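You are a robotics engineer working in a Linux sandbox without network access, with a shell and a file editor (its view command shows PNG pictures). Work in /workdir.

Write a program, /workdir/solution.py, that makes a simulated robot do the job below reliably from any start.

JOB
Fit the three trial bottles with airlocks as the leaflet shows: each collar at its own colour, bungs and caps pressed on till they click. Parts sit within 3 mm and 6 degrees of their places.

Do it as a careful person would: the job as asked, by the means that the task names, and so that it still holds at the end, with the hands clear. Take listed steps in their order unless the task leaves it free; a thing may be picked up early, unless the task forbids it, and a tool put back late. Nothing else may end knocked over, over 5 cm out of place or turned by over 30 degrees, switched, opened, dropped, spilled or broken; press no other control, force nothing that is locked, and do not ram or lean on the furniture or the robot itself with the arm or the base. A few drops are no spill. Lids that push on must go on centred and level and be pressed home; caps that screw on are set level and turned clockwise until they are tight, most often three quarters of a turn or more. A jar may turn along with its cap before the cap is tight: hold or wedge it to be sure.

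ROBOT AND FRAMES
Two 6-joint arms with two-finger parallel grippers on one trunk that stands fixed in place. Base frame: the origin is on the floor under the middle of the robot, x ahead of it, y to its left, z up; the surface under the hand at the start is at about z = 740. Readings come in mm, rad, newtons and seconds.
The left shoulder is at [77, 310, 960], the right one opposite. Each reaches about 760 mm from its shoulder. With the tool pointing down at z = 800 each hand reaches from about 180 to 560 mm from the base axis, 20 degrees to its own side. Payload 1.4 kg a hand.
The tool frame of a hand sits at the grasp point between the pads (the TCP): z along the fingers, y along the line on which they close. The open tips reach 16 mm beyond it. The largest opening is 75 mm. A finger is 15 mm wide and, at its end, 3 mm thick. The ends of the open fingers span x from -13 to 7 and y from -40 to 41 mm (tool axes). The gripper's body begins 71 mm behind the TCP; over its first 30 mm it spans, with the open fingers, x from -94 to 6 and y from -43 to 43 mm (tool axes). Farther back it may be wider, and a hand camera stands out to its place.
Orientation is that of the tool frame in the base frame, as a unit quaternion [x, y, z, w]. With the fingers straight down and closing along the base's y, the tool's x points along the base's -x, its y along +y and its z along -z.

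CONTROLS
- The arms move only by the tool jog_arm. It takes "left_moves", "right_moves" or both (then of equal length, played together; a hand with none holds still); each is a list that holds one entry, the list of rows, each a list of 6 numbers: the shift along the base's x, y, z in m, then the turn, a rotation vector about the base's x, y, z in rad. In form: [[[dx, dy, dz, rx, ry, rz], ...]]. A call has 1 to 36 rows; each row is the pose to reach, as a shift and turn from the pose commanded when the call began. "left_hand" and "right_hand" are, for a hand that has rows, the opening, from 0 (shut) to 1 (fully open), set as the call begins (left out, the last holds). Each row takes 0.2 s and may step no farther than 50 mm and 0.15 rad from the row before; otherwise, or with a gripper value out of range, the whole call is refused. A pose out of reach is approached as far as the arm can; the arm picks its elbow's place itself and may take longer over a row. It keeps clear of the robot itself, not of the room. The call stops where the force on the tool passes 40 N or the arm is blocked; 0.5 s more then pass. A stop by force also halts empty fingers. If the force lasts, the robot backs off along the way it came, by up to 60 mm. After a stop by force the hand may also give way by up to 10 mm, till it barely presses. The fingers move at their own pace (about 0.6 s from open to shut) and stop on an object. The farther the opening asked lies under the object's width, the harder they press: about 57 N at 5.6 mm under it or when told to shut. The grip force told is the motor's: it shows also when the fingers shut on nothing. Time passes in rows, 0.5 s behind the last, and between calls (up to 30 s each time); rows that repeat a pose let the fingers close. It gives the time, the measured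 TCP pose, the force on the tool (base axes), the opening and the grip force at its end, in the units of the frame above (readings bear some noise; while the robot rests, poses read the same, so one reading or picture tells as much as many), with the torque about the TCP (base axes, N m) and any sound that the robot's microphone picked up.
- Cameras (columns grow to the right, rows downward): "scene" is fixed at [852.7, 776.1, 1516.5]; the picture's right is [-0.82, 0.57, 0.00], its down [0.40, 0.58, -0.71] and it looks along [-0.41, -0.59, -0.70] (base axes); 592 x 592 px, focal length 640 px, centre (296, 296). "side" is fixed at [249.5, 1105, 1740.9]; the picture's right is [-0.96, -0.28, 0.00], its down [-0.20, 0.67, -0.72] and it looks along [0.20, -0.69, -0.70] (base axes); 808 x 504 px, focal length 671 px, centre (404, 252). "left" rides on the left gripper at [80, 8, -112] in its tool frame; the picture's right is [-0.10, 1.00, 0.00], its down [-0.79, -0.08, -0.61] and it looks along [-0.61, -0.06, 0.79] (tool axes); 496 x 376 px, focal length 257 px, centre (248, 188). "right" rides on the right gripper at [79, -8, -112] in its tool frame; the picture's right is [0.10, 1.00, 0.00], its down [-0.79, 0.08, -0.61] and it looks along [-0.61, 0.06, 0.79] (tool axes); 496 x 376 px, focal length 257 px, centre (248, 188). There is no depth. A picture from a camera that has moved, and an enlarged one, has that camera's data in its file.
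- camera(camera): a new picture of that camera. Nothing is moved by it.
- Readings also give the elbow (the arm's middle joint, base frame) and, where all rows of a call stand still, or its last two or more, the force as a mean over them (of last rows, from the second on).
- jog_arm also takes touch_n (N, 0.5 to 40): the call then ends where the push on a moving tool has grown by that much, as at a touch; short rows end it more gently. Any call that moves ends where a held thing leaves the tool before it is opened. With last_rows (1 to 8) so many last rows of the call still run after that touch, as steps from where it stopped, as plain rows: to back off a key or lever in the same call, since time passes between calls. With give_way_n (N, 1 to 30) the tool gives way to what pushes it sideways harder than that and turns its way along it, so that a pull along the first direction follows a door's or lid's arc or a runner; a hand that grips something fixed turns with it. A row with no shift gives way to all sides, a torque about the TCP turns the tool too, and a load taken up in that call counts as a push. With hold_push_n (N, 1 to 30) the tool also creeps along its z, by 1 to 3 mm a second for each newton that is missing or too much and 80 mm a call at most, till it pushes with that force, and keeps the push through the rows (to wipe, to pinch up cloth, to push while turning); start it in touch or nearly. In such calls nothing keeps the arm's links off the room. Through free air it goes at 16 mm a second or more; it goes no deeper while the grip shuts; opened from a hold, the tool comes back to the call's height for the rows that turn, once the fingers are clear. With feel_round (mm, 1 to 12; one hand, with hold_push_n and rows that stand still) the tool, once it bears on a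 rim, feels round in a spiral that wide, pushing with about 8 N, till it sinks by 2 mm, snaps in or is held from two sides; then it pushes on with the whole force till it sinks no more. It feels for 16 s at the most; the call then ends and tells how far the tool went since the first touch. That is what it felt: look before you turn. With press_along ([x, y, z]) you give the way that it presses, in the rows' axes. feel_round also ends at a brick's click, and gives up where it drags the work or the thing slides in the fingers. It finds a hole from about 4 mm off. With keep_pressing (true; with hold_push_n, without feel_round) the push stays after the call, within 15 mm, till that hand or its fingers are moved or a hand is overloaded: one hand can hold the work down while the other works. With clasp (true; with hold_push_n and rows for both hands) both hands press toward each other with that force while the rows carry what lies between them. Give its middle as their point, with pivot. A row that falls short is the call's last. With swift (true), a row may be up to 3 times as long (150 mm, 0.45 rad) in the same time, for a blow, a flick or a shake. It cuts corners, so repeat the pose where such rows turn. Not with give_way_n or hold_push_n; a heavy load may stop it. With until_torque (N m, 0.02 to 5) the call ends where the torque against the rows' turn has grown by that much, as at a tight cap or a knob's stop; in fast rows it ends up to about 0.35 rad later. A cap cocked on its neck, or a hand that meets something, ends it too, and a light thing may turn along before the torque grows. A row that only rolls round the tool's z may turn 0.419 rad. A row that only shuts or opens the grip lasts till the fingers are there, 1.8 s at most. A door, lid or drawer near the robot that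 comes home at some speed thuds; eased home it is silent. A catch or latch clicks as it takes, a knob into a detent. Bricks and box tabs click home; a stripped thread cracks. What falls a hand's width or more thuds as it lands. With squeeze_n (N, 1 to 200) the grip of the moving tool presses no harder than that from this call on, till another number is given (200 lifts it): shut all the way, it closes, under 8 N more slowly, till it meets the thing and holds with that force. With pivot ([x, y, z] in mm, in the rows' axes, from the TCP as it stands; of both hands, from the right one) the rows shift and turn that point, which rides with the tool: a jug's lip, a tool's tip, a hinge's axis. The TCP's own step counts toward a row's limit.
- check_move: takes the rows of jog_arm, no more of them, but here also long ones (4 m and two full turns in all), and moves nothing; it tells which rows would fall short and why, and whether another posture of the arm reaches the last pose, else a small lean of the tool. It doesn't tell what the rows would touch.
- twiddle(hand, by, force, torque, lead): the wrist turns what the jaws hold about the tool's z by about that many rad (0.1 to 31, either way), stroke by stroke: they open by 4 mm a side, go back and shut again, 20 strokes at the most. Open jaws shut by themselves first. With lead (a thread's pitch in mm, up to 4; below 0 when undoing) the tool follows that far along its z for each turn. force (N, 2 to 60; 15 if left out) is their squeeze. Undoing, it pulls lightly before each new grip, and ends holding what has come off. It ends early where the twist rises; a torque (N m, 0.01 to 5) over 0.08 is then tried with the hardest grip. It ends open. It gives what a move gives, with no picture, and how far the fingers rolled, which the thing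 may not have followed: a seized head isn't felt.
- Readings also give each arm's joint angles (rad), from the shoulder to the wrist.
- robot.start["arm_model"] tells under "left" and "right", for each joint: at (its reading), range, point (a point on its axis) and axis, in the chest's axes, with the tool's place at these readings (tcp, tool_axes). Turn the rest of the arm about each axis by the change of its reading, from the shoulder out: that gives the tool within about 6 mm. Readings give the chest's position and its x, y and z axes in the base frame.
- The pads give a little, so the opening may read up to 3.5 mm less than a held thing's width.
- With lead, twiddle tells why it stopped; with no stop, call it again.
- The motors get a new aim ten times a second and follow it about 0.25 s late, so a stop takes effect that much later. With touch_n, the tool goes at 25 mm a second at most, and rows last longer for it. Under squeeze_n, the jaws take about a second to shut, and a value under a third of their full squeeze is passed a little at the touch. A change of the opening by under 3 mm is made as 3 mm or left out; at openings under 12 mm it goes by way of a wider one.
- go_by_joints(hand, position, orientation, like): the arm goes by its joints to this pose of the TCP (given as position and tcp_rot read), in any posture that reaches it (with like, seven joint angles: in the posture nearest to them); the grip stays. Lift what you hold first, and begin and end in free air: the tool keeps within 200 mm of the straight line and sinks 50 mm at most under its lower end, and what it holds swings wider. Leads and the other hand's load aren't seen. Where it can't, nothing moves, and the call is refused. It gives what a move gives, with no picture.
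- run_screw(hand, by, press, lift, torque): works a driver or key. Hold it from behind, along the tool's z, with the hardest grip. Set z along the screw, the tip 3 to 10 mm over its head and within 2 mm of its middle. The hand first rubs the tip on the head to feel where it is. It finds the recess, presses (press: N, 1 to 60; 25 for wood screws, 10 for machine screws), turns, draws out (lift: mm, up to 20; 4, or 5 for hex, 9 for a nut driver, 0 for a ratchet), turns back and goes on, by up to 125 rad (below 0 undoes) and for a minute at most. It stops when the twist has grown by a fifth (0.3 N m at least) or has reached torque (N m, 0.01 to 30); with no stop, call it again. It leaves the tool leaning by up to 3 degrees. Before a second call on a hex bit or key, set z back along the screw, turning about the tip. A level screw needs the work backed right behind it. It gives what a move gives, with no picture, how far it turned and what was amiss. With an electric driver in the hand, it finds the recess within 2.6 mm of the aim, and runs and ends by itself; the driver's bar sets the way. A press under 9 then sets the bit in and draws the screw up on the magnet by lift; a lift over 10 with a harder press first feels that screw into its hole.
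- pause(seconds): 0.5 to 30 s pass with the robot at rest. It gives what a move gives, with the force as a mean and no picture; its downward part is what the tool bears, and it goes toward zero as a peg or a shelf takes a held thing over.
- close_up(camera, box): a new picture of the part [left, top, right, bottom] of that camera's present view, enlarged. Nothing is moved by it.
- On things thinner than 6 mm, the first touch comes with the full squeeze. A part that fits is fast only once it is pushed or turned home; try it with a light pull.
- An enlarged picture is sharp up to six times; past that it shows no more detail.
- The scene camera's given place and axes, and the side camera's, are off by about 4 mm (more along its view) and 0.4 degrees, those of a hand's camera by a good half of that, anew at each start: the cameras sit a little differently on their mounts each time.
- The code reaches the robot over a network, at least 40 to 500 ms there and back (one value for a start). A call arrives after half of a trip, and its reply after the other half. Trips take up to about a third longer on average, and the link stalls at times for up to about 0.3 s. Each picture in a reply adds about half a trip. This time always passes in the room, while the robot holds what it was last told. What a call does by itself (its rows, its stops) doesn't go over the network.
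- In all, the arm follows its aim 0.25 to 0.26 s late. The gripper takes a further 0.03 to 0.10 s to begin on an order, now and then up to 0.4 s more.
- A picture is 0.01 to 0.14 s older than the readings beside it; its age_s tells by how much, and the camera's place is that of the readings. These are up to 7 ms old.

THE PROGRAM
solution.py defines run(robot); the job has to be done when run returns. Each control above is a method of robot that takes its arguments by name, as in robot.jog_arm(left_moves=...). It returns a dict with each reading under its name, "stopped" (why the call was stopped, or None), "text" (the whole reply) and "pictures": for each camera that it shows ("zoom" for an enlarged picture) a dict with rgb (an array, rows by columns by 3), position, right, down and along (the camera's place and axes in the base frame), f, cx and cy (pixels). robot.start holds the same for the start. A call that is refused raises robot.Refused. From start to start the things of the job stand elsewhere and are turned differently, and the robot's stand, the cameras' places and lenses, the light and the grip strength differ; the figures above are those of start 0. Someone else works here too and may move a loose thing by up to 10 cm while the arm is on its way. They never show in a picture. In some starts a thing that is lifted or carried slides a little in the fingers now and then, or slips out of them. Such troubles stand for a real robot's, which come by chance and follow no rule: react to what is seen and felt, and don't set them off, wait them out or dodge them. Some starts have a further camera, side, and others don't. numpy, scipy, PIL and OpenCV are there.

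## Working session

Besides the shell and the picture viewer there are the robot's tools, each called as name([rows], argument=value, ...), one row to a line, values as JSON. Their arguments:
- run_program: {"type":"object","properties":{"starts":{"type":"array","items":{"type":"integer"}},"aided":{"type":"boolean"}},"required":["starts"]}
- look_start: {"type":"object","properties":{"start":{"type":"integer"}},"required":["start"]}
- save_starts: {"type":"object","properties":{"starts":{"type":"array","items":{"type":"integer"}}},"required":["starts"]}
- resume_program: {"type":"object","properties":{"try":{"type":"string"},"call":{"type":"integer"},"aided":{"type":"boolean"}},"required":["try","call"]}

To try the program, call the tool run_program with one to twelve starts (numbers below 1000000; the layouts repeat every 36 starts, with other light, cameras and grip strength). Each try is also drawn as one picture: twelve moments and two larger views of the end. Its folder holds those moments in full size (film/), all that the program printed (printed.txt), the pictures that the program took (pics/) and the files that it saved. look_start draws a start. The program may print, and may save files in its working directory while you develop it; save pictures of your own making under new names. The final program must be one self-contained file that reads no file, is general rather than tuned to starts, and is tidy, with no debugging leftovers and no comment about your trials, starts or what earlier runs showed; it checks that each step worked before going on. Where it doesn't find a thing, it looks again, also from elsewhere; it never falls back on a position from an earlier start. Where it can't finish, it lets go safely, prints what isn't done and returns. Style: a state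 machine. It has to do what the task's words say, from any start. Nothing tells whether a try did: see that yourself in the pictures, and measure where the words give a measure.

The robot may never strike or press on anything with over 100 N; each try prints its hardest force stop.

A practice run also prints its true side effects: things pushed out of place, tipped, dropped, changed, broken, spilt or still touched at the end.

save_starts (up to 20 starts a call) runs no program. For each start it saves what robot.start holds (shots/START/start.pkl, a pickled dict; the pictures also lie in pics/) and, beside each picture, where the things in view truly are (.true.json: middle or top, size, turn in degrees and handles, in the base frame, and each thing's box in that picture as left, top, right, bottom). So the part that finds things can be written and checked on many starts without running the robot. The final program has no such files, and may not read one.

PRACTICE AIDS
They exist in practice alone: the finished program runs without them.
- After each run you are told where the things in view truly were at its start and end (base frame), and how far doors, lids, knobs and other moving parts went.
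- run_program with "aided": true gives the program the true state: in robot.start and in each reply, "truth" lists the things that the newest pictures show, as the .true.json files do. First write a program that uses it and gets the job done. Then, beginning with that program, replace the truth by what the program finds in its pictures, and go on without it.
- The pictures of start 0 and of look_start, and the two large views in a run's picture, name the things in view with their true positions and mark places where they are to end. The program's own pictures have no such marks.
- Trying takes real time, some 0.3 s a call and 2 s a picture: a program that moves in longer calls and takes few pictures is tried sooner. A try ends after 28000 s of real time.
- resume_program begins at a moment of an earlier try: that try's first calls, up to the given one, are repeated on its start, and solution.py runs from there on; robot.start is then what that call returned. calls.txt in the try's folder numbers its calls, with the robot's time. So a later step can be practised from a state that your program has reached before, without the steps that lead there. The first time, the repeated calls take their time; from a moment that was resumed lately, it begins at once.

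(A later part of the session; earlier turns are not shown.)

View /workdir/tmp/m.jpg

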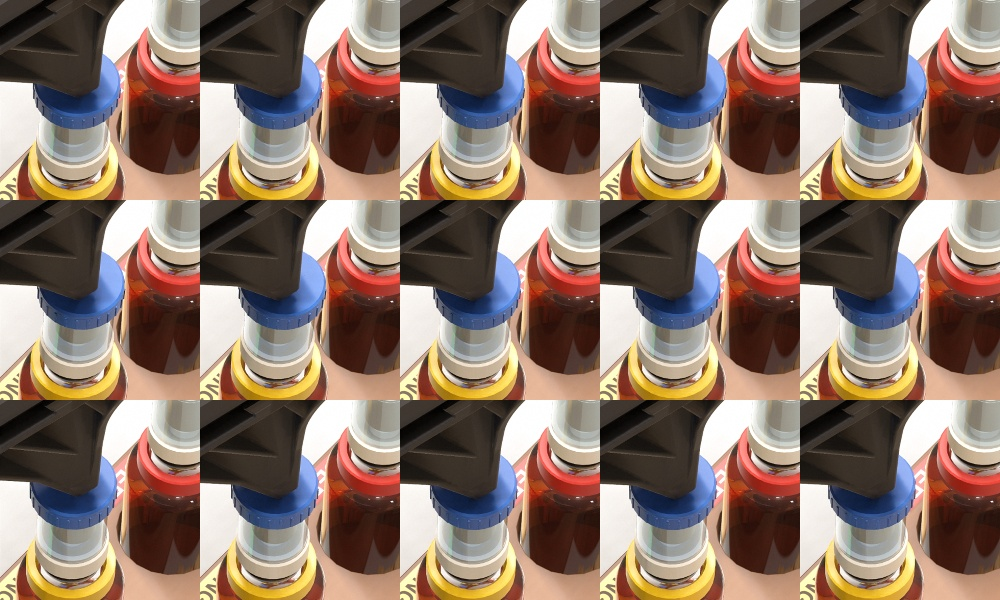

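```bash
cd /workdir; cat src/50_finding.py
```

```text
# ---------------------------------------------------------------------------------------------
# Finding things
# ---------------------------------------------------------------------------------------------

# Each colour's bounds in hue (degrees), saturation and value.
COLOURS = {
    "red label": ((-20, 13), (0.2, 1), (95, 256)), "yellow label": ((42, 65), (0.4, 1), (90, 256)),
    "green label": ((85, 175), (0.16, 1), (70, 256)), "brown": ((0, 34), (0.28, 0.8), (25, 170)),
    "wood": ((26, 50), (0.2, 0.6), (135, 256)), "orange": ((17, 36), (0.62, 1), (150, 256)),
    "red": ((-18, 12), (0.42, 1), (110, 256)), "yellow": ((40, 62), (0.6, 1), (110, 256)),
    "green": ((95, 165), (0.3, 1), (70, 256)), "blue": ((200, 245), (0.25, 1), (70, 256)),
    "amber": ((-25, 22), (0.55, 1), (0, 115))}
PLAN_CELL, PLAN_CORNER, PLAN_SIZE = 3.0, np.array([0.0, -600.0]), (360, 540)
PLAN_CELLS = PLAN_CORNER + PLAN_CELL * np.stack(np.indices(PLAN_SIZE), -1)


def standing_out(view, image, table, steps):
    """By how much an image exceeds both its surroundings and its level on the bare table."""
    level = np.median(image[table]) if table.any() else np.median(image)
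    width = 2 * int(np.clip(42 * view.scale(view.on_level(view.size / 2, TABLE_TOP)), 20, 120)) + 1
    around = cv2.medianBlur(np.clip((image - level) * steps, 0, 255).astype(np.uint8), width)
    return image - level - around / steps


def coloured(view, colour):
    """The mask of the pixels that have a named colour."""
    hue, saturation, value = view.hsv
    if colour in COLOURS:
        hues, saturations, values = COLOURS[colour]
        return (((hue - hues[0]) % 360 < hues[1] - hues[0]) & (saturation >= saturations[0])
                & (saturation <= saturations[1]) & (value >= values[0]) & (value < values[1]))
    red, green, blue = cv2.split(np.log(view.smooth + 4))
    table = (value > 90) & (saturation < 0.17)
    if colour == "white":
        return (standing_out(view, blue, table, 250) > 0.1) & (saturation < 0.22)
    tint = cv2.GaussianBlur(1.5 * green - red - 0.5 * blue, (0, 0), 1.2)
    return (standing_out(view, tint, table, 1000) > 0.03) & (value > 70) & (saturation < 0.45)


def plan_of(views, colour, level):
    """For each cell of a plan at some level, the share of the views that show a colour there."""
    cells, total = np.dstack([PLAN_CELLS, np.full(PLAN_SIZE, level)]), 0
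    for view in views:
        marks = np.dstack([coloured(view, colour), view.hsv[2] > 45]).astype(np.float32)
        total = total + sample(marks, view.project(cells))
    return total[..., 0] / np.maximum(total[..., 1], np.maximum(total[..., 0], 1))


def plan_guess(views, patches, headings, allowed=True):
    """The pose on the table at which patches of (colour, xs, ys, height, weight) match best."""
    half = int(max(np.hypot(np.abs(xs).max(), np.abs(ys).max()) for _, xs, ys, _, _ in patches) / PLAN_CELL) + 1
    patterns = {}
    for colour, xs, ys, height, weight in patches:
        pattern = patterns.setdefault((colour, height), np.zeros((2 * half + 1,) * 2, np.float32))
        patch = pattern[tuple(slice(*np.int32(np.round(np.array(ends) / PLAN_CELL + half + 0.5)))
                              for ends in (xs, ys))]
        patch += weight / patch.size
    plans = {(colour, height): plan_of(views, colour, TABLE_TOP + height) for colour, height in patterns}
    guesses = []
    for heading in headings:
        turning = cv2.getRotationMatrix2D((half, half), heading / DEG, 1)
        scores = allowed * sum(cv2.filter2D(plans[key], -1, cv2.warpAffine(pattern, turning, pattern.shape),
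                                            borderType=cv2.BORDER_CONSTANT) for key, pattern in patterns.items())
        guesses.append((scores.max(), *PLAN_CELLS.reshape(-1, 2)[scores.argmax()], heading))
    _, x, y, heading = max(guesses)
    return leaning([x, y, TABLE_TOP], heading)


def find_stand(view, guess=None, lean=0.0, carried=()):
    """The stand's Fit in a view whose camera may lean by `lean`, or None. `carried` is in its frame."""
    if guess is None:
        patches = [("brown", (-126, 126), (-22, 42), 30, 1)] + [
            (f"{colour} label", (x - 28, x + 28), (y - 8, y + 8), 30, 1) for colour, (x, y, _) in LABELS.items()]
        guess = Thing("stand", STAND, plan_guess([view], patches, np.arange(0, 360, 4) * DEG) @ shift(15 * UP))
    leans = np.linspace(-lean, lean, 1 + 2 * int(np.ceil(lean / (3.5 * DEG))))
    guesses = [guess.at(nudge(guess.pose, np.r_[farther * (guess.place - view.eye), x, y, heading]))
               for farther in (leans if lean else (-0.015, 0, 0.015)) for x in leans for y in leans
               for heading in np.array([-1.7, 0, 1.7]) * DEG]
    others = [thing.at(guess.pose @ thing.pose) for thing in carried]
    seen = best_fit(guesses, [view], 9, leeway(10, 3 * DEG), (3, 2.5, 2, 1.5, 1.5, 1, 1), others)
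    return seen if seen.match > 0.5 and seen.seen > 600 else None


def on_table(stand, view):
    """The stand set level on the table, where a view shows its top."""
    top = view.on_level(view.project(apply(stand.pose, 15 * UP)), TABLE_TOP + 30)
    return stand.at(leaning(top - 15 * UP, np.arctan2(stand.pose[1, 0], stand.pose[0, 0])))


def find_furniture(views, stand):
    """The two boards, the rack, the leaflet and the other kit's things."""
    def settled(kind, shape, pose):
        coarse = [view.around(pose[:3, 3], shape.bound + 20, 0.6) for view in views
                  if view.shows(apply(pose, shape.corners)).any()]
        shifts = np.pad(square(7) * 2.0, ((0, 0), (0, 1)))
        guess = max((best_shift(Thing(kind, shape, pose @ turn(UP, heading)), shifts, coarse)
                     for heading in np.arange(-3, 4, 1.5) * DEG), key=lambda thing: thing.score)
        return fit(guess, leeway((4, 4, 0.5), (1e-4, 1e-4, DEG)), views, (4, 3, 2, 1.5, 1), [stand]).thing

    def near(x, y):
        return norm(PLAN_CELLS - stand.place[:2] - [x, y]) < 190

    headings, found = np.arange(-21, 22, 3) * DEG, []
    for shape, side in ((LEFT_BOARD, 1), (RIGHT_BOARD, -1)):
        x, y, _ = shape.corners.max(0)
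        patches = [("wood", (-x, x), (-y, y), 10, 2), ("wood", (-x - 24, x + 24), (-y - 24, y + 24), 10, -1.3)]
        found.append(settled("board", shape, plan_guess(views, patches, headings, near(0, 280 * side)) @ shift(5 * UP)))
    found.append(Thing("rack", RACK, found[1].pose @ RACK_ON_BOARD))
    patches = []
    for colour, up, ys in (("brown", 46, (-199, -75)), ("brown", 36, (-35, 35)), ("brown", 220, (90, 180)),
                           ("blue", 48, (-106, -88)), ("blue", 48, (-146, -128)), ("blue", 48, (-186, -168))):
        x, _, z = apply(LEAFLET_FACE, up * EX)
        patches.append((colour, (x - 6, x + 6), ys, z, 1))
    found.append(settled("leaflet", LEAFLET, plan_guess(views, patches, headings, near(230, 20))))
    patches = [("orange", (-27, 27), (-27, 27), 12, 2), ("red", (255, 295), (-20, 20), 6, 1),
               ("green label", (-110, 270), (50, 110), 0, 1)]
    ring = settled("kit", OTHER_KIT[1][0], plan_guess(views, patches, [0], near(-40, 500)) @ shift(7 * UP))
    return found + [Thing("kit", shape, shift(ring.place * [1, 1, 0] + TABLE_TOP * UP + place))
                    for shape, place in OTHER_KIT]


def solid(things):
    """Those things whose shapes are known well enough to tell what they hide."""
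    return [thing for thing in things if thing.kind != "kit"]


def resting(kind, place, heading, tilt):
    """A part with its lowest point on the level of a place."""
    thing = Thing(kind, PARTS[kind].shape, leaning(place, heading, tilt))
    radius, height = thing.shape.start.T
    return thing.at(shift(max(radius * np.sin(tilt) - height * np.cos(tilt)) * UP) @ thing.pose)


def flipped(thing):
    return thing.at(thing.pose @ turn(EX, np.pi))


def close_views(views, thing, radius, scale, count=5):
    """The sharpest views that show a thing, cut down to its surroundings."""
    showing = [view for view in views if view.shows(apply(thing.pose, thing.shape.fill[::5])).mean() > 0.4]
    showing.sort(key=lambda view: -view.scale(thing.place))
    return [view.around(thing.place, thing.shape.bound + radius, scale) for view in showing[:count]]


def recognise(kind, view, marks, pixel, views, others):
    """The part of this kind that best fits the marked blob round a pixel of one view."""
    part, guesses = PARTS[kind], []
    bound, middle = part.shape.bound, view.on_level(pixel, TABLE_TOP + 5 + part.shape.height / 2)
    scale = 24 / bound
    coarse = view.around(middle, 1.8 * bound, scale, marks)
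    for tilt in np.array(part.tilts) * DEG:
        for heading in np.linspace(0, 2 * np.pi, int(20 * np.sin(tilt) + 1.5), endpoint=False):
            guess = resting(kind, (TABLE_TOP + 5) * UP, heading, tilt)
            guess.pose[:3, 3] = view.on_level(pixel, guess.place[2])
            guesses.append(coarse.slide(guess, 0.55 * bound + 3, others))
    guesses.sort(key=lambda guess: -guess.score)
    guesses = guesses[:7] + [guess for guess in guesses[7:] if guess.axis[2] > 0.999]
    coarse = close_views(views, guesses[0], 45, scale)
    towards = (view.eye - middle) / (view.eye - middle)[2]
    guesses = sorted((best_shift(guess, np.arange(-12, 36, 1.2 / scale)[:, None] * towards, coarse, others)
                      for guess in guesses), key=lambda guess: -guess.score)
    thing = laid_down(guesses[:3], views, others)
    thing.score -= 0.01 * min(abs(hovering(thing, others)), 12)
    return thing


def laid_down(guesses, views, others):
    """The part that fits best from these guesses, resting on what is beneath it, and scored."""
    seen = refine(guesses, views, others)
    near = close_views(views, seen.thing, 25, 70 / seen.thing.shape.bound)
    if near:
        seen = fit(grounded(seen.thing, others), leeway((6, 6, 0.3), 2 * DEG), near, (2, 1.5, 1), others)
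    return Thing(seen.thing.kind, seen.thing.shape, seen.thing.pose, merit(seen))


def refine(guesses, views, others):
    """The best Fit of a part from these guesses, also trying it the other way up."""
    shape, prior = guesses[0].shape, leeway(5, 12 * DEG)
    near = close_views(views, guesses[0], 25, 70 / shape.bound)
    if not near:
        return Fit(guesses[0], 0, 0, None)
    reaches = np.array([3, 2.2, 1.6, 1.2, 0.8]) * max(shape.bound / 30, 0.8)
    best = max((fit(guess, prior, near, reaches, others) for guess in guesses), key=merit)
    margin = 0.04 + (1.5 * mouth_sign(best.thing, near, others) if shape is BELL else 0)
    if margin < 0 or (best.thing.axis[2] < 0.8 and shape is not COLLAR):
        other = fit(flipped(best.thing), prior, near, reaches, others)
        return other if merit(other) > merit(best) + margin else best
    return best


def mouth_sign(bell, views, others):
    """The evidence that a bell's mouth is at its foot: that end looks dark, and the other one bright."""
    sign = 0.0
    for view, end in itertools.product(views, (-1, 1)):
        face = apply(bell.pose, circle_points(end * BELL.height / 2 * UP, 3.5, 2)[0])
        facing = end * unit(view.eye - face.mean(0)) @ bell.axis
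        if facing > 0.2 and view.shows(face, others).all():
            white = np.percentile(sample(view.hsv[2], view.project(apply(bell.pose, BELL.fill))), 75)
            sign += end * facing * (np.median(sample(view.hsv[2], view.project(face))) / (white + 1) - 0.55)
    return sign


def look_closely(thing, views, others, level):
    """The Fit of a part that lies about where it is thought to, from a near first view.

    Fits are the less likely, the farther from this level their middle is.
    """
    bound, towards = thing.shape.bound, unit(views[0].eye - thing.place)
    coarse = views[0].around(thing.place, bound + 20, 30 / bound)
    tipping = 26 * DEG * unit(np.cross(UP, thing.axis)) * (thing.axis[2] < 0.99)
    guesses = [max((coarse.slide(thing.at(nudge(thing.pose, np.r_[nearer * towards, turns])), 13, others)
                    for nearer in (-7, 0, 7)), key=lambda guess: guess.score)
               for turns in np.vstack([np.zeros(3), 9 * DEG * np.eye(3), -9 * DEG * np.eye(3), tipping, -tipping])]
    guesses = [coarse.slide(thing, 13, others)] + sorted(guesses, key=lambda guess: -guess.score)[:3]
    fits = [fit(refine([guess], views, others).thing, leeway(3, 5 * DEG), views, (1, 0.7, 0.5), others)
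            for guess in guesses]
    return max(fits, key=lambda seen: merit(seen) - 0.0004 * min((seen.thing.place[2] - level) ** 2, 300)
               - 0.1 * angle_between(seen.thing.axis, thing.axis).clip(0, 0.5))


def grounded(thing, others):
    """A part stood straight if it nearly is, and let down on what lies just beneath it."""
    if thing.axis[2] > np.cos(3 * DEG):
        thing = thing.at(shift(thing.place))
    gap = hovering(thing, others)
    return thing.at(shift(-gap * UP) @ thing.pose) if abs(gap) < 15 else thing


def hovering(thing, others):
    """How far a part would have to sink to rest on the table, a board, the rack or the stand."""
    points, gaps = apply(thing.pose, thing.shape.surface(5)), []
    for border in (-7, -2, 4):
        levels = np.full(len(points), TABLE_TOP)
        for support in (other for other in others if other.kind in ("board", "rack", "stand")):
            local, top = apply(inverse(support.pose), points), support.corners[:, 2].max()
            above = (abs(local[:, :2]) < support.shape.corners.max(0)[:2] + border).all(1)
            levels = np.where(above & (thing.place[2] > top - 5), np.maximum(levels, top), levels)
        gaps.append((points[:, 2] - levels).min())
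    return min(gaps, key=abs)


def merit(seen):
    """A fit's match, less where few edges were in sight."""
    return seen.match * seen.seen / (seen.seen + seen.thing.shape.bound)


def erase(marks, view, thing, border=4):
    """Unmark the pixels that a thing covers."""
    if ((thing.corners - view.eye) @ view.pose[:3, 2]).min() > 20:
        hull = cv2.convexHull(np.int32(view.project(thing.corners)))
        cv2.fillConvexPoly(marks, hull, 0)
        cv2.polylines(marks, [hull], True, 0, int(2 * border * view.scale(thing.place)) + 1)


def likeliest_blob(views, marks, part, bounds):
    """The marked blob that is most like a whole part: its view's number, middle and pixels."""
    best, likeness = None, 0.1
    for k, view in enumerate(views):
        _, labels, stats, middles = cv2.connectedComponentsWithStats(marks[k])
        for i in np.flatnonzero(stats[1:, 4] > 25) + 1:
            place, (left, top, width, height, area) = view.on_level(middles[i], TABLE_TOP + 20), stats[i]
            share = area / view.scale(place) ** 2 / part.area
            whole = min(left, top, *(view.size - [left + width, top + height])) > 0
            rank = min(share, 1, 9 / share ** 2) * min(view.scale(place), 1.5) * (1 if whole else 0.5)
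            if rank > likeness and (place[:2] > bounds[0]).all() and (place[:2] < bounds[1]).all():
                best, likeness = (k, middles[i], labels == i), rank
    return best


def find_parts(wanted, views, known, bounds, hints=()):
    """Parts of the wanted kinds (a list, with repeats) that the known things don't account for.

    The hints are tried first, then the coloured blobs. Doubtful finds make up what is missing.
    """
    wanted, found, doubtful = list(wanted), [], []

    def take(thing, doubt=False):
        """Count a find in if it is wanted, is clear enough, and isn't one of those found before."""
        new = (thing.kind in wanted and thing.score > PARTS[thing.kind].sure / (1 + doubt)
               and all(norm(other.place - thing.place) > 9 and other.distance(thing.place) > 8 * doubt
                       for other in found))
        if new:
            found.append(thing)
            wanted.remove(thing.kind)
        return new

    for hint in hints:
        take(laid_down([hint], views, solid(known + found)))
    for colour in dict.fromkeys(part.colour for kind, part in PARTS.items() if kind in wanted):
        marks = [cv2.morphologyEx(coloured(view, colour).astype(np.uint8), cv2.MORPH_OPEN, np.ones((2, 2)))
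                 for view in views]
        for (view, mask), thing in itertools.product(zip(views, marks), known + found):
            if thing.kind not in ("board", "rack") and (colour != "amber" or thing.kind in ("stand", "bottle")):
                erase(mask, view, thing)
        for _ in range(4 * sum(PARTS[kind].colour == colour for kind in wanted) + 3):
            kinds = [kind for kind in dict.fromkeys(wanted) if PARTS[kind].colour == colour]
            blob = likeliest_blob(views, marks, PARTS[kinds[0]], bounds) if kinds else None
            if blob is None:
                break
            k, pixel, pixels = blob
            thing = max((recognise(kind, views[k], marks[k], pixel, views, solid(known + found)) for kind in kinds),
                        key=lambda thing: thing.score)
            if take(thing):
                for view, mask in zip(views, marks):
                    erase(mask, view, thing)
            else:
                doubtful.append(thing)
            if thing not in found or marks[k][pixels].mean() > 0.7:
                marks[k][pixels] = 0
    for thing in sorted(doubtful, key=lambda thing: -thing.score):
        take(thing, doubt=True)
    return found
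```

```bash
cd /workdir; cat src/30_vision.py; grep "found" runs/031_start31/out.txt | cut -c1-600 | head -6
```

```text
# ---------------------------------------------------------------------------------------------
# Pictures, and fitting solids to their edges
# ---------------------------------------------------------------------------------------------

def camera_pose(picture):
    axes = np.array([picture["right"], picture["down"], picture["along"]], float).T
    return shift(picture["position"]) @ turn(Rotation.from_matrix(axes).as_rotvec())


def sample(image, pixels):
    """Values of an image at pixel positions of any shape; zero outside it."""
    flat = (pixels.reshape(-1, 2) - 0.5).astype(np.float32)
    grid = np.pad(flat, ((0, 256 - len(flat) % 256), (0, 0))).reshape(-1, 256, 2)
    values = cv2.remap(image, grid, None, cv2.INTER_LINEAR)
    return values.reshape((-1,) + image.shape[2:])[:len(flat)].reshape(
        pixels.shape[:-1] + image.shape[2:])


class View:
    """A picture, its camera's pose, how well that is known, and the robot's parts before it."""

    def __init__(self, picture, pose):
        self.rgb, self.focal = picture["rgb"], picture["f"]
        self.centre = np.array([picture["cx"], picture["cy"]], float)
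        self.size = np.array(self.rgb.shape[1::-1])
        self.picture, self.pose = picture, pose
        self.doubt, self.screens, self.marks = 1.0, [], None

    @property
    def eye(self):
        return self.pose[:3, 3]

    def project(self, points):
        local = (points - self.eye) @ self.pose[:3, :3]
        return self.centre + self.focal * local[..., :2] / np.maximum(local[..., 2:], 1e-3)

    def ray(self, pixels):
        local = (np.asarray(pixels, float) - self.centre) / self.focal
        return unit(local @ self.pose[:3, :2].T + self.pose[:3, 2])

    def on_level(self, pixels, height):
        ray = self.ray(pixels)
        return self.eye + ray * (height - self.eye[2]) / np.minimum(ray[..., 2:], -1e-3)

    def scale(self, point):
        """Pixels per mm at a point."""
        return self.focal / max((point - self.eye) @ self.pose[:3, 2], 1.0)

    def shows(self, points, others=(), border=3):
        pixels = self.project(points)
        shown = ((pixels > border) & (pixels < self.size - border)).all(-1)
        shown &= (points - self.eye) @ self.pose[:3, 2] > 0
        for thing in itertools.chain(self.screens, others):
            towards = thing.place - self.eye
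            if (norm(np.cross(unit(points - self.eye), towards)) < thing.shape.bound).any():
                shown &= ~thing.hides(points, self.eye)
        return shown

    def outline(self, thing, step, others=()):
        """A thing's visible edges: their points, pixels, normals, and weights that are less where they crowd."""
        points, tangents = thing.edges(self.eye, step)
        shown = self.shows(points, others)
        points, pixels = points[shown], self.project(points[shown])
        along = unit(self.project(points + 0.1 * tangents[shown]) - pixels)
        crowding = KDTree(pixels).query_ball_point(pixels, 1.3 * step * self.scale(thing.place), return_length=True)
        return points, pixels, along[:, ::-1] * [-1, 1], 3 / np.maximum(crowding, 3)

    @cached_property
    def smooth(self):
        return cv2.GaussianBlur(self.rgb.astype(np.float32), (0, 0), 0.9)

    @cached_property
    def tensor(self):
        """Colour gradient as (cos, sin) of its doubled angle times its square, and the square."""
        dx, dy = (cv2.Sobel(self.smooth, cv2.CV_32F, k, 1 - k, scale=1 / 8) for k in (1, 0))
        return np.dstack([(dx * dx - dy * dy).sum(2), 2 * (dx * dy).sum(2),
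                          (dx * dx + dy * dy).sum(2)])

    @cached_property
    def faint(self):
        """The squared gradient at which an edge begins to stand out from the grain."""
        return max(8 * float(np.percentile(self.tensor[::3, ::3, 2], 35)), 3.0)

    @cached_property
    def directions(self):
        """Edge direction as a doubled angle, of length 1 on clear edges and 0 on blank ground."""
        return self.tensor[..., :2] / (self.tensor[..., 2:] + self.faint)

    @cached_property
    def hsv(self):
        """Hue in degrees, saturation from 0 to 1, and value, each as an image."""
        return cv2.split(cv2.cvtColor(self.smooth, cv2.COLOR_RGB2HSV))

    def around(self, place, radius, scale, marks=None):
        """The part of the view round a place, shrunk to at most `scale` pixels per mm."""
        middle, half = self.project(place), 1.15 * radius * self.scale(place)
        low = np.clip(middle - half, 0, self.size - 16).astype(int)
        high = np.clip(middle + half, low + 16, self.size).astype(int)
        factor = min(scale / self.scale(place), 1.0)

        def cut(image):
            return cv2.resize(image[low[1]:high[1], low[0]:high[0]], None, fx=factor, fy=factor,
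                              interpolation=cv2.INTER_AREA)

        cx, cy = (self.centre - low) * factor
        part = View({"rgb": cut(self.rgb), "f": self.focal * factor, "cx": cx, "cy": cy}, self.pose)
        part.doubt, part.screens, part.faint = self.doubt, self.screens, self.faint
        part.marks = None if marks is None else cut(marks.astype(np.float32))
        return part

    def agreement(self, thing, slides, others=(), even=False):
        """How well a thing's outline, and its fill with any marks, agree when slid by pixels.

        With `even`, edges of a rare direction weigh more, and a short outline counts for less.
        """
        _, pixels, normals, weights = self.outline(thing, 3 * thing.shape.step, others)
        found = sample(self.directions, pixels + slides[:, None]).reshape(len(slides), -1)
        wanted, few = doubled(normals), 15 if even else 5
        weights = evened(even * wanted, weights, few)
        scores = found @ (wanted * weights[:, None]).ravel().astype(np.float32) / (weights.sum() + few)
        if self.marks is not None:
            fill = self.project(apply(thing.pose, thing.shape.fill))
            scores += 0.4 * sample(self.marks, fill + slides[:, None]).mean(1)
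        return scores

    def slide(self, thing, radius, others=()):
        """The thing slid across the line of sight to where it agrees best, and scored."""
        scale = self.scale(thing.place)
        slides = square(int(radius * scale))
        scores = self.agreement(thing, slides, others)
        moved = shift(self.pose[:3, :2] @ slides[scores.argmax()] / scale) @ thing.pose
        return Thing(thing.kind, thing.shape, moved, float(scores.max()))

    def find_edges(self, pixels, normals, reach):
        """How far along each normal the likeliest edge lies, and how clear it is (0 to 1)."""
        steps = np.linspace(-reach - 1, reach + 1, 4 * int(min(reach, 10)) + 9)
        tensor = sample(self.tensor, pixels[:, None] + steps[:, None] * normals[:, None])
        across = (tensor[..., :2] * doubled(normals)[:, None]).sum(2)
        strength = np.maximum(across + tensor[..., 2], 0) ** 0.5
        clear = np.clip(across / (tensor[..., 2] + self.faint), 0, 1)
        left, middle, right = strength[:, :-2], strength[:, 1:-1], strength[:, 2:]
        merit = ((middle > left) & (middle >= right)) * clear[:, 1:-1] * middle ** 0.3
        merit = merit * np.exp(-(steps[1:-1] / reach) ** 2)
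        best = (np.arange(len(pixels)), merit.argmax(1))
        bend = np.minimum(left[best] - 2 * middle[best] + right[best], -1e-6)
        fine = np.clip((left[best] - right[best]) / (2 * bend), -1, 1) * (steps[1] - steps[0])
        return steps[1:-1][best[1]] + fine, clear[:, 1:-1][best] * (merit[best] > 0)


def square(half):
    steps = np.arange(-half, half + 1)
    return np.stack(np.meshgrid(steps, steps), -1).reshape(-1, 2)


def doubled(normals):
    return np.stack([normals[..., 0] ** 2 - normals[..., 1] ** 2,
                     2 * normals[..., 0] * normals[..., 1]], -1)


def evened(directions, weights, few):
    """The weights of edge points, raised for rare directions (doubled angles) and lowered for common ones."""
    return weights / (1 + directions @ (weights @ directions) / (weights.sum() + few))


@dataclass
class Fit:
    """A fitted thing, the share of its visible edges that were found, and their length."""
    thing: Thing
    match: float
    seen: float
    covariance: np.ndarray


def edge_equations(thing, view, middle, slack, reach, others):
    """One equation for each edge point, in the thing's twist and the picture's slide, swell and roll."""
    points, pixels, normals, weights = view.outline(thing, thing.shape.step, others)
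    scale, outward = view.scale(middle), pixels - view.project(middle)
    modes = np.stack([0 * outward + [scale, 0], 0 * outward + [0, scale], outward, outward[:, ::-1] * [-1, 1]], 1)
    sliding, pixels = (modes * normals[:, None]).sum(2), pixels + slack @ modes
    window, noise = max(reach * scale, 1.5), max(0.5, 0.15 * scale)
    gaps, clear = view.find_edges(pixels, normals, window)
    depth, sight = (points - view.eye) @ view.pose[:3, 2], ((pixels - view.centre) * normals).sum(1)
    push = np.c_[normals * view.focal, -sight] @ view.pose[:3, :3].T / depth[:, None]
    slopes = np.c_[push, np.cross(points - thing.place, push), sliding]
    widths = np.full(len(points), max(0.4 * window / noise, 1.2))
    return slopes / noise, gaps / noise, clear, widths, evened(doubled(normals), weights, 25)


def leeway(shifts, turns, frame=np.eye(4)):
    """A prior on a twist: how far a thing may shift and turn, along and about a frame's axes."""
    axes = frame[:3, :3]
    return block_diag(*(axes / np.square(spread) @ axes.T for spread in (shifts, turns)))


def first_slack(things, view, others):
    """The slide (mm) within a view's doubt that best lays the things on their edges; no swell or roll."""
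    if view.doubt < 1.5:
        return np.zeros(4)
    bound = max(norm(thing.place - things[0].place) + thing.shape.bound for thing in things)
    coarse = view.around(things[0].place, bound + 2 * view.doubt, np.clip(60 / things[0].shape.bound, 0.6, 1.8))
    scale = coarse.scale(things[0].place)
    slides = square(int(2 * view.doubt * scale))
    scores = np.mean([coarse.agreement(thing, slides, others) for thing in things], axis=0)
    return np.r_[slides[np.argmax(scores - 0.02 * (norm(slides) / scale / view.doubt) ** 2)] / scale, 0, 0]


def fit_together(things, leeways, views, reaches, others=()):
    """Move things till their edges lie on those in the pictures; returns a Fit for each.

    reaches: how far to look for edges (mm), round by round. Each picture may slide by its doubt
    and swell and roll a little, for all things alike, so that their relative places come out better than
    the cameras' poses are known.
    """
    anchors, count = things, 6 * len(things)
    doubts = [view.doubt * np.array([1, 1, 0.002, 0.002]) + [0, 0, 0.003, 0] for view in views]
    prior = block_diag(*leeways, np.diag(np.ravel(doubts) ** -2))
    slack = np.array([first_slack(things, view, others) for view in views])
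    for reach in reaches:
        equations = []
        for (i, thing), (k, view) in itertools.product(enumerate(things), enumerate(views)):
            screens = list(others) + things[:i] + things[i + 1:]
            slopes, *rest = edge_equations(thing, view, anchors[0].place, slack[k], reach, screens)
            rows = np.zeros((len(slopes), len(prior)))
            rows[:, np.r_[6 * i:6 * i + 6, count + 4 * k:count + 4 * k + 4]] = slopes
            equations.append((rows, *rest, np.full(len(rows), i)))
        rows, gaps, weights, widths, shares, owners = map(np.concatenate, zip(*equations))
        state = np.concatenate([twist_between(anchor.pose, thing.pose)
                                for anchor, thing in zip(anchors, things)] + [slack.ravel()])
        change = np.zeros(len(prior))
        for _ in range(4):
            trust = weights / (1 + ((gaps - rows @ change) / widths) ** 2) ** 2
            hessian = rows.T @ (rows * trust[:, None]) / 4 + prior
            change = np.linalg.solve(hessian, rows.T @ (trust * gaps) / 4 - prior @ state)
        things = [thing.at(nudge(thing.pose, change[6 * i:6 * i + 6])) for i, thing in enumerate(things)]
        slack = slack + change[count:].reshape(-1, 4)
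    found, covariance = np.sqrt(weights) * (abs(gaps - rows @ change) < 1.5), np.linalg.inv(hessian)
    fits = []
    for i, thing in enumerate(things):
        own, block = owners == i, slice(6 * i, 6 * i + 6)
        match = found[own] @ shares[own] / max(shares[own].sum(), 1)
        fits.append(Fit(thing, match, own.sum() * thing.shape.step, covariance[block, block]))
    return fits


def fit(thing, prior, views, reaches, others=()):
    return fit_together([thing], [prior], views, reaches, others)[0]


def best_fit(guesses, views, radius, prior, reaches, others=(), count=4):
    """Slide each guess over the first view, fit the likeliest to all, and return the best."""
    coarse = views[0].around(guesses[0].place, guesses[0].shape.bound + 1.5 * radius, 0.7)
    slid = sorted((coarse.slide(guess, radius, others) for guess in guesses), key=lambda thing: -thing.score)
    return max((fit(thing, prior, views, reaches, others) for thing in slid[:count]),
               key=lambda seen: seen.match)


def best_shift(thing, shifts, views, others=()):
    """The thing shifted by the one of these vectors that most views bear out, and scored."""
    scores = np.zeros(len(shifts))
    for view in views:
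        slack = square(int(round(view.doubt * view.scale(thing.place) * 0.7)))
        slides = view.project(thing.place + shifts)[:, None] - view.project(thing.place) + slack
        scores += view.agreement(thing, slides.reshape(-1, 2), others).reshape(len(shifts), -1).max(1)
    return Thing(thing.kind, thing.shape, shift(shifts[scores.argmax()]) @ thing.pose, scores.max())


def best_offset(anchor, thing, ways, spread, views, others):
    """The one of these shifts of a thing against an anchor that the views together bear out best."""
    middle = max(anchor.place, thing.place, key=lambda place: place[2]) - 25 * UP
    scores = -0.02 * (norm(ways) / spread) ** 2
    for view in views:
        coarse = view.around(middle, 90, 1.6)
        scale, slides = coarse.scale(middle), coarse.project(middle + ways) - coarse.project(middle)
        slack, half = int(2.2 * view.doubt * scale), int(abs(slides).max()) + 1
        on_anchor = coarse.agreement(anchor, square(slack), [*others, thing], even=True)
        on_anchor -= 0.02 * (norm(square(slack)) / scale / view.doubt) ** 2
        on_thing = coarse.agreement(thing, square(slack + half), [*others, anchor], even=True)
        windows = sliding_window_view(on_thing.reshape(2 * (slack + half) + 1, -1), (2 * slack + 1,) * 2)
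        both = (windows + on_anchor.reshape(windows.shape[2:])).max((2, 3))
        scores += sample(both, slides + half + 0.5)
    return ways[scores.argmax()]
    found 31 bottle [580 500 800] t0 0.60; bottle [688 322 782] t67 0.47; bottle [554 356 800] t0 0.57; red collar [479 411 755] t0 0.65; yellow collar [477 330 755] t0 0.65; green collar [493 480 755] t0 0.64; bung [341 525 754] t63 0.63; bung [359 352 762] t0 0.61; bung [378 275 754] t62 0.59; bell [ 554 -278  763] t0 0.63; bell [570 -67 763] t1 0.62; bell [456 -35 751] t85 0.57; body [ 682 -204  780] t1 0.44; body [ 725 -121  756] t89 0.40; body [ 642 -251  766] t89 0.30; cap [ 483 -203  757] t3 0.73; cap [ 509 -110  757] t3 0.78; cap [ 369 -151  747] t5 0.68
    found 6 body [642 -84 766] t90 0.30
    found 30 bell [ 558 -276  763] t0 0.66; bell [572 -66 763] t1 0.60; bell [457 -34 751] t92 0.56; body [ 641 -250  751] t94 0.48; cap [ 486 -202  756] t1 0.67; cap [ 512 -110  757] t3 0.73; cap [ 371 -149  747] t4 0.69; body [642 -83 766] t88 0.42
    found 30 cap [ 487 -205  757] t4 0.52; cap [ 513 -110  757] t4 0.47; cap [ 380 -155  748] t8 0.50; body [639 -85 767] t77 0.44; body [730 -91 756] t89 0.29; bell [ 554 -277  793] t0 0.53; bell [572 -68 763] t1 0.44; bell [611 -67 761] t85 0.41
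    found 6 
    found 30 cap [ 483 -203  757] t3 0.73; cap [ 511 -111  757] t3 0.75; cap [ 368 -151  747] t3 0.71; bell [572 -68 763] t0 0.61; body [ 415 -226  772] t1 0.38; bell [ 553 -279  763] t0 0.63; bell [455 -33 752] t82 0.55
```

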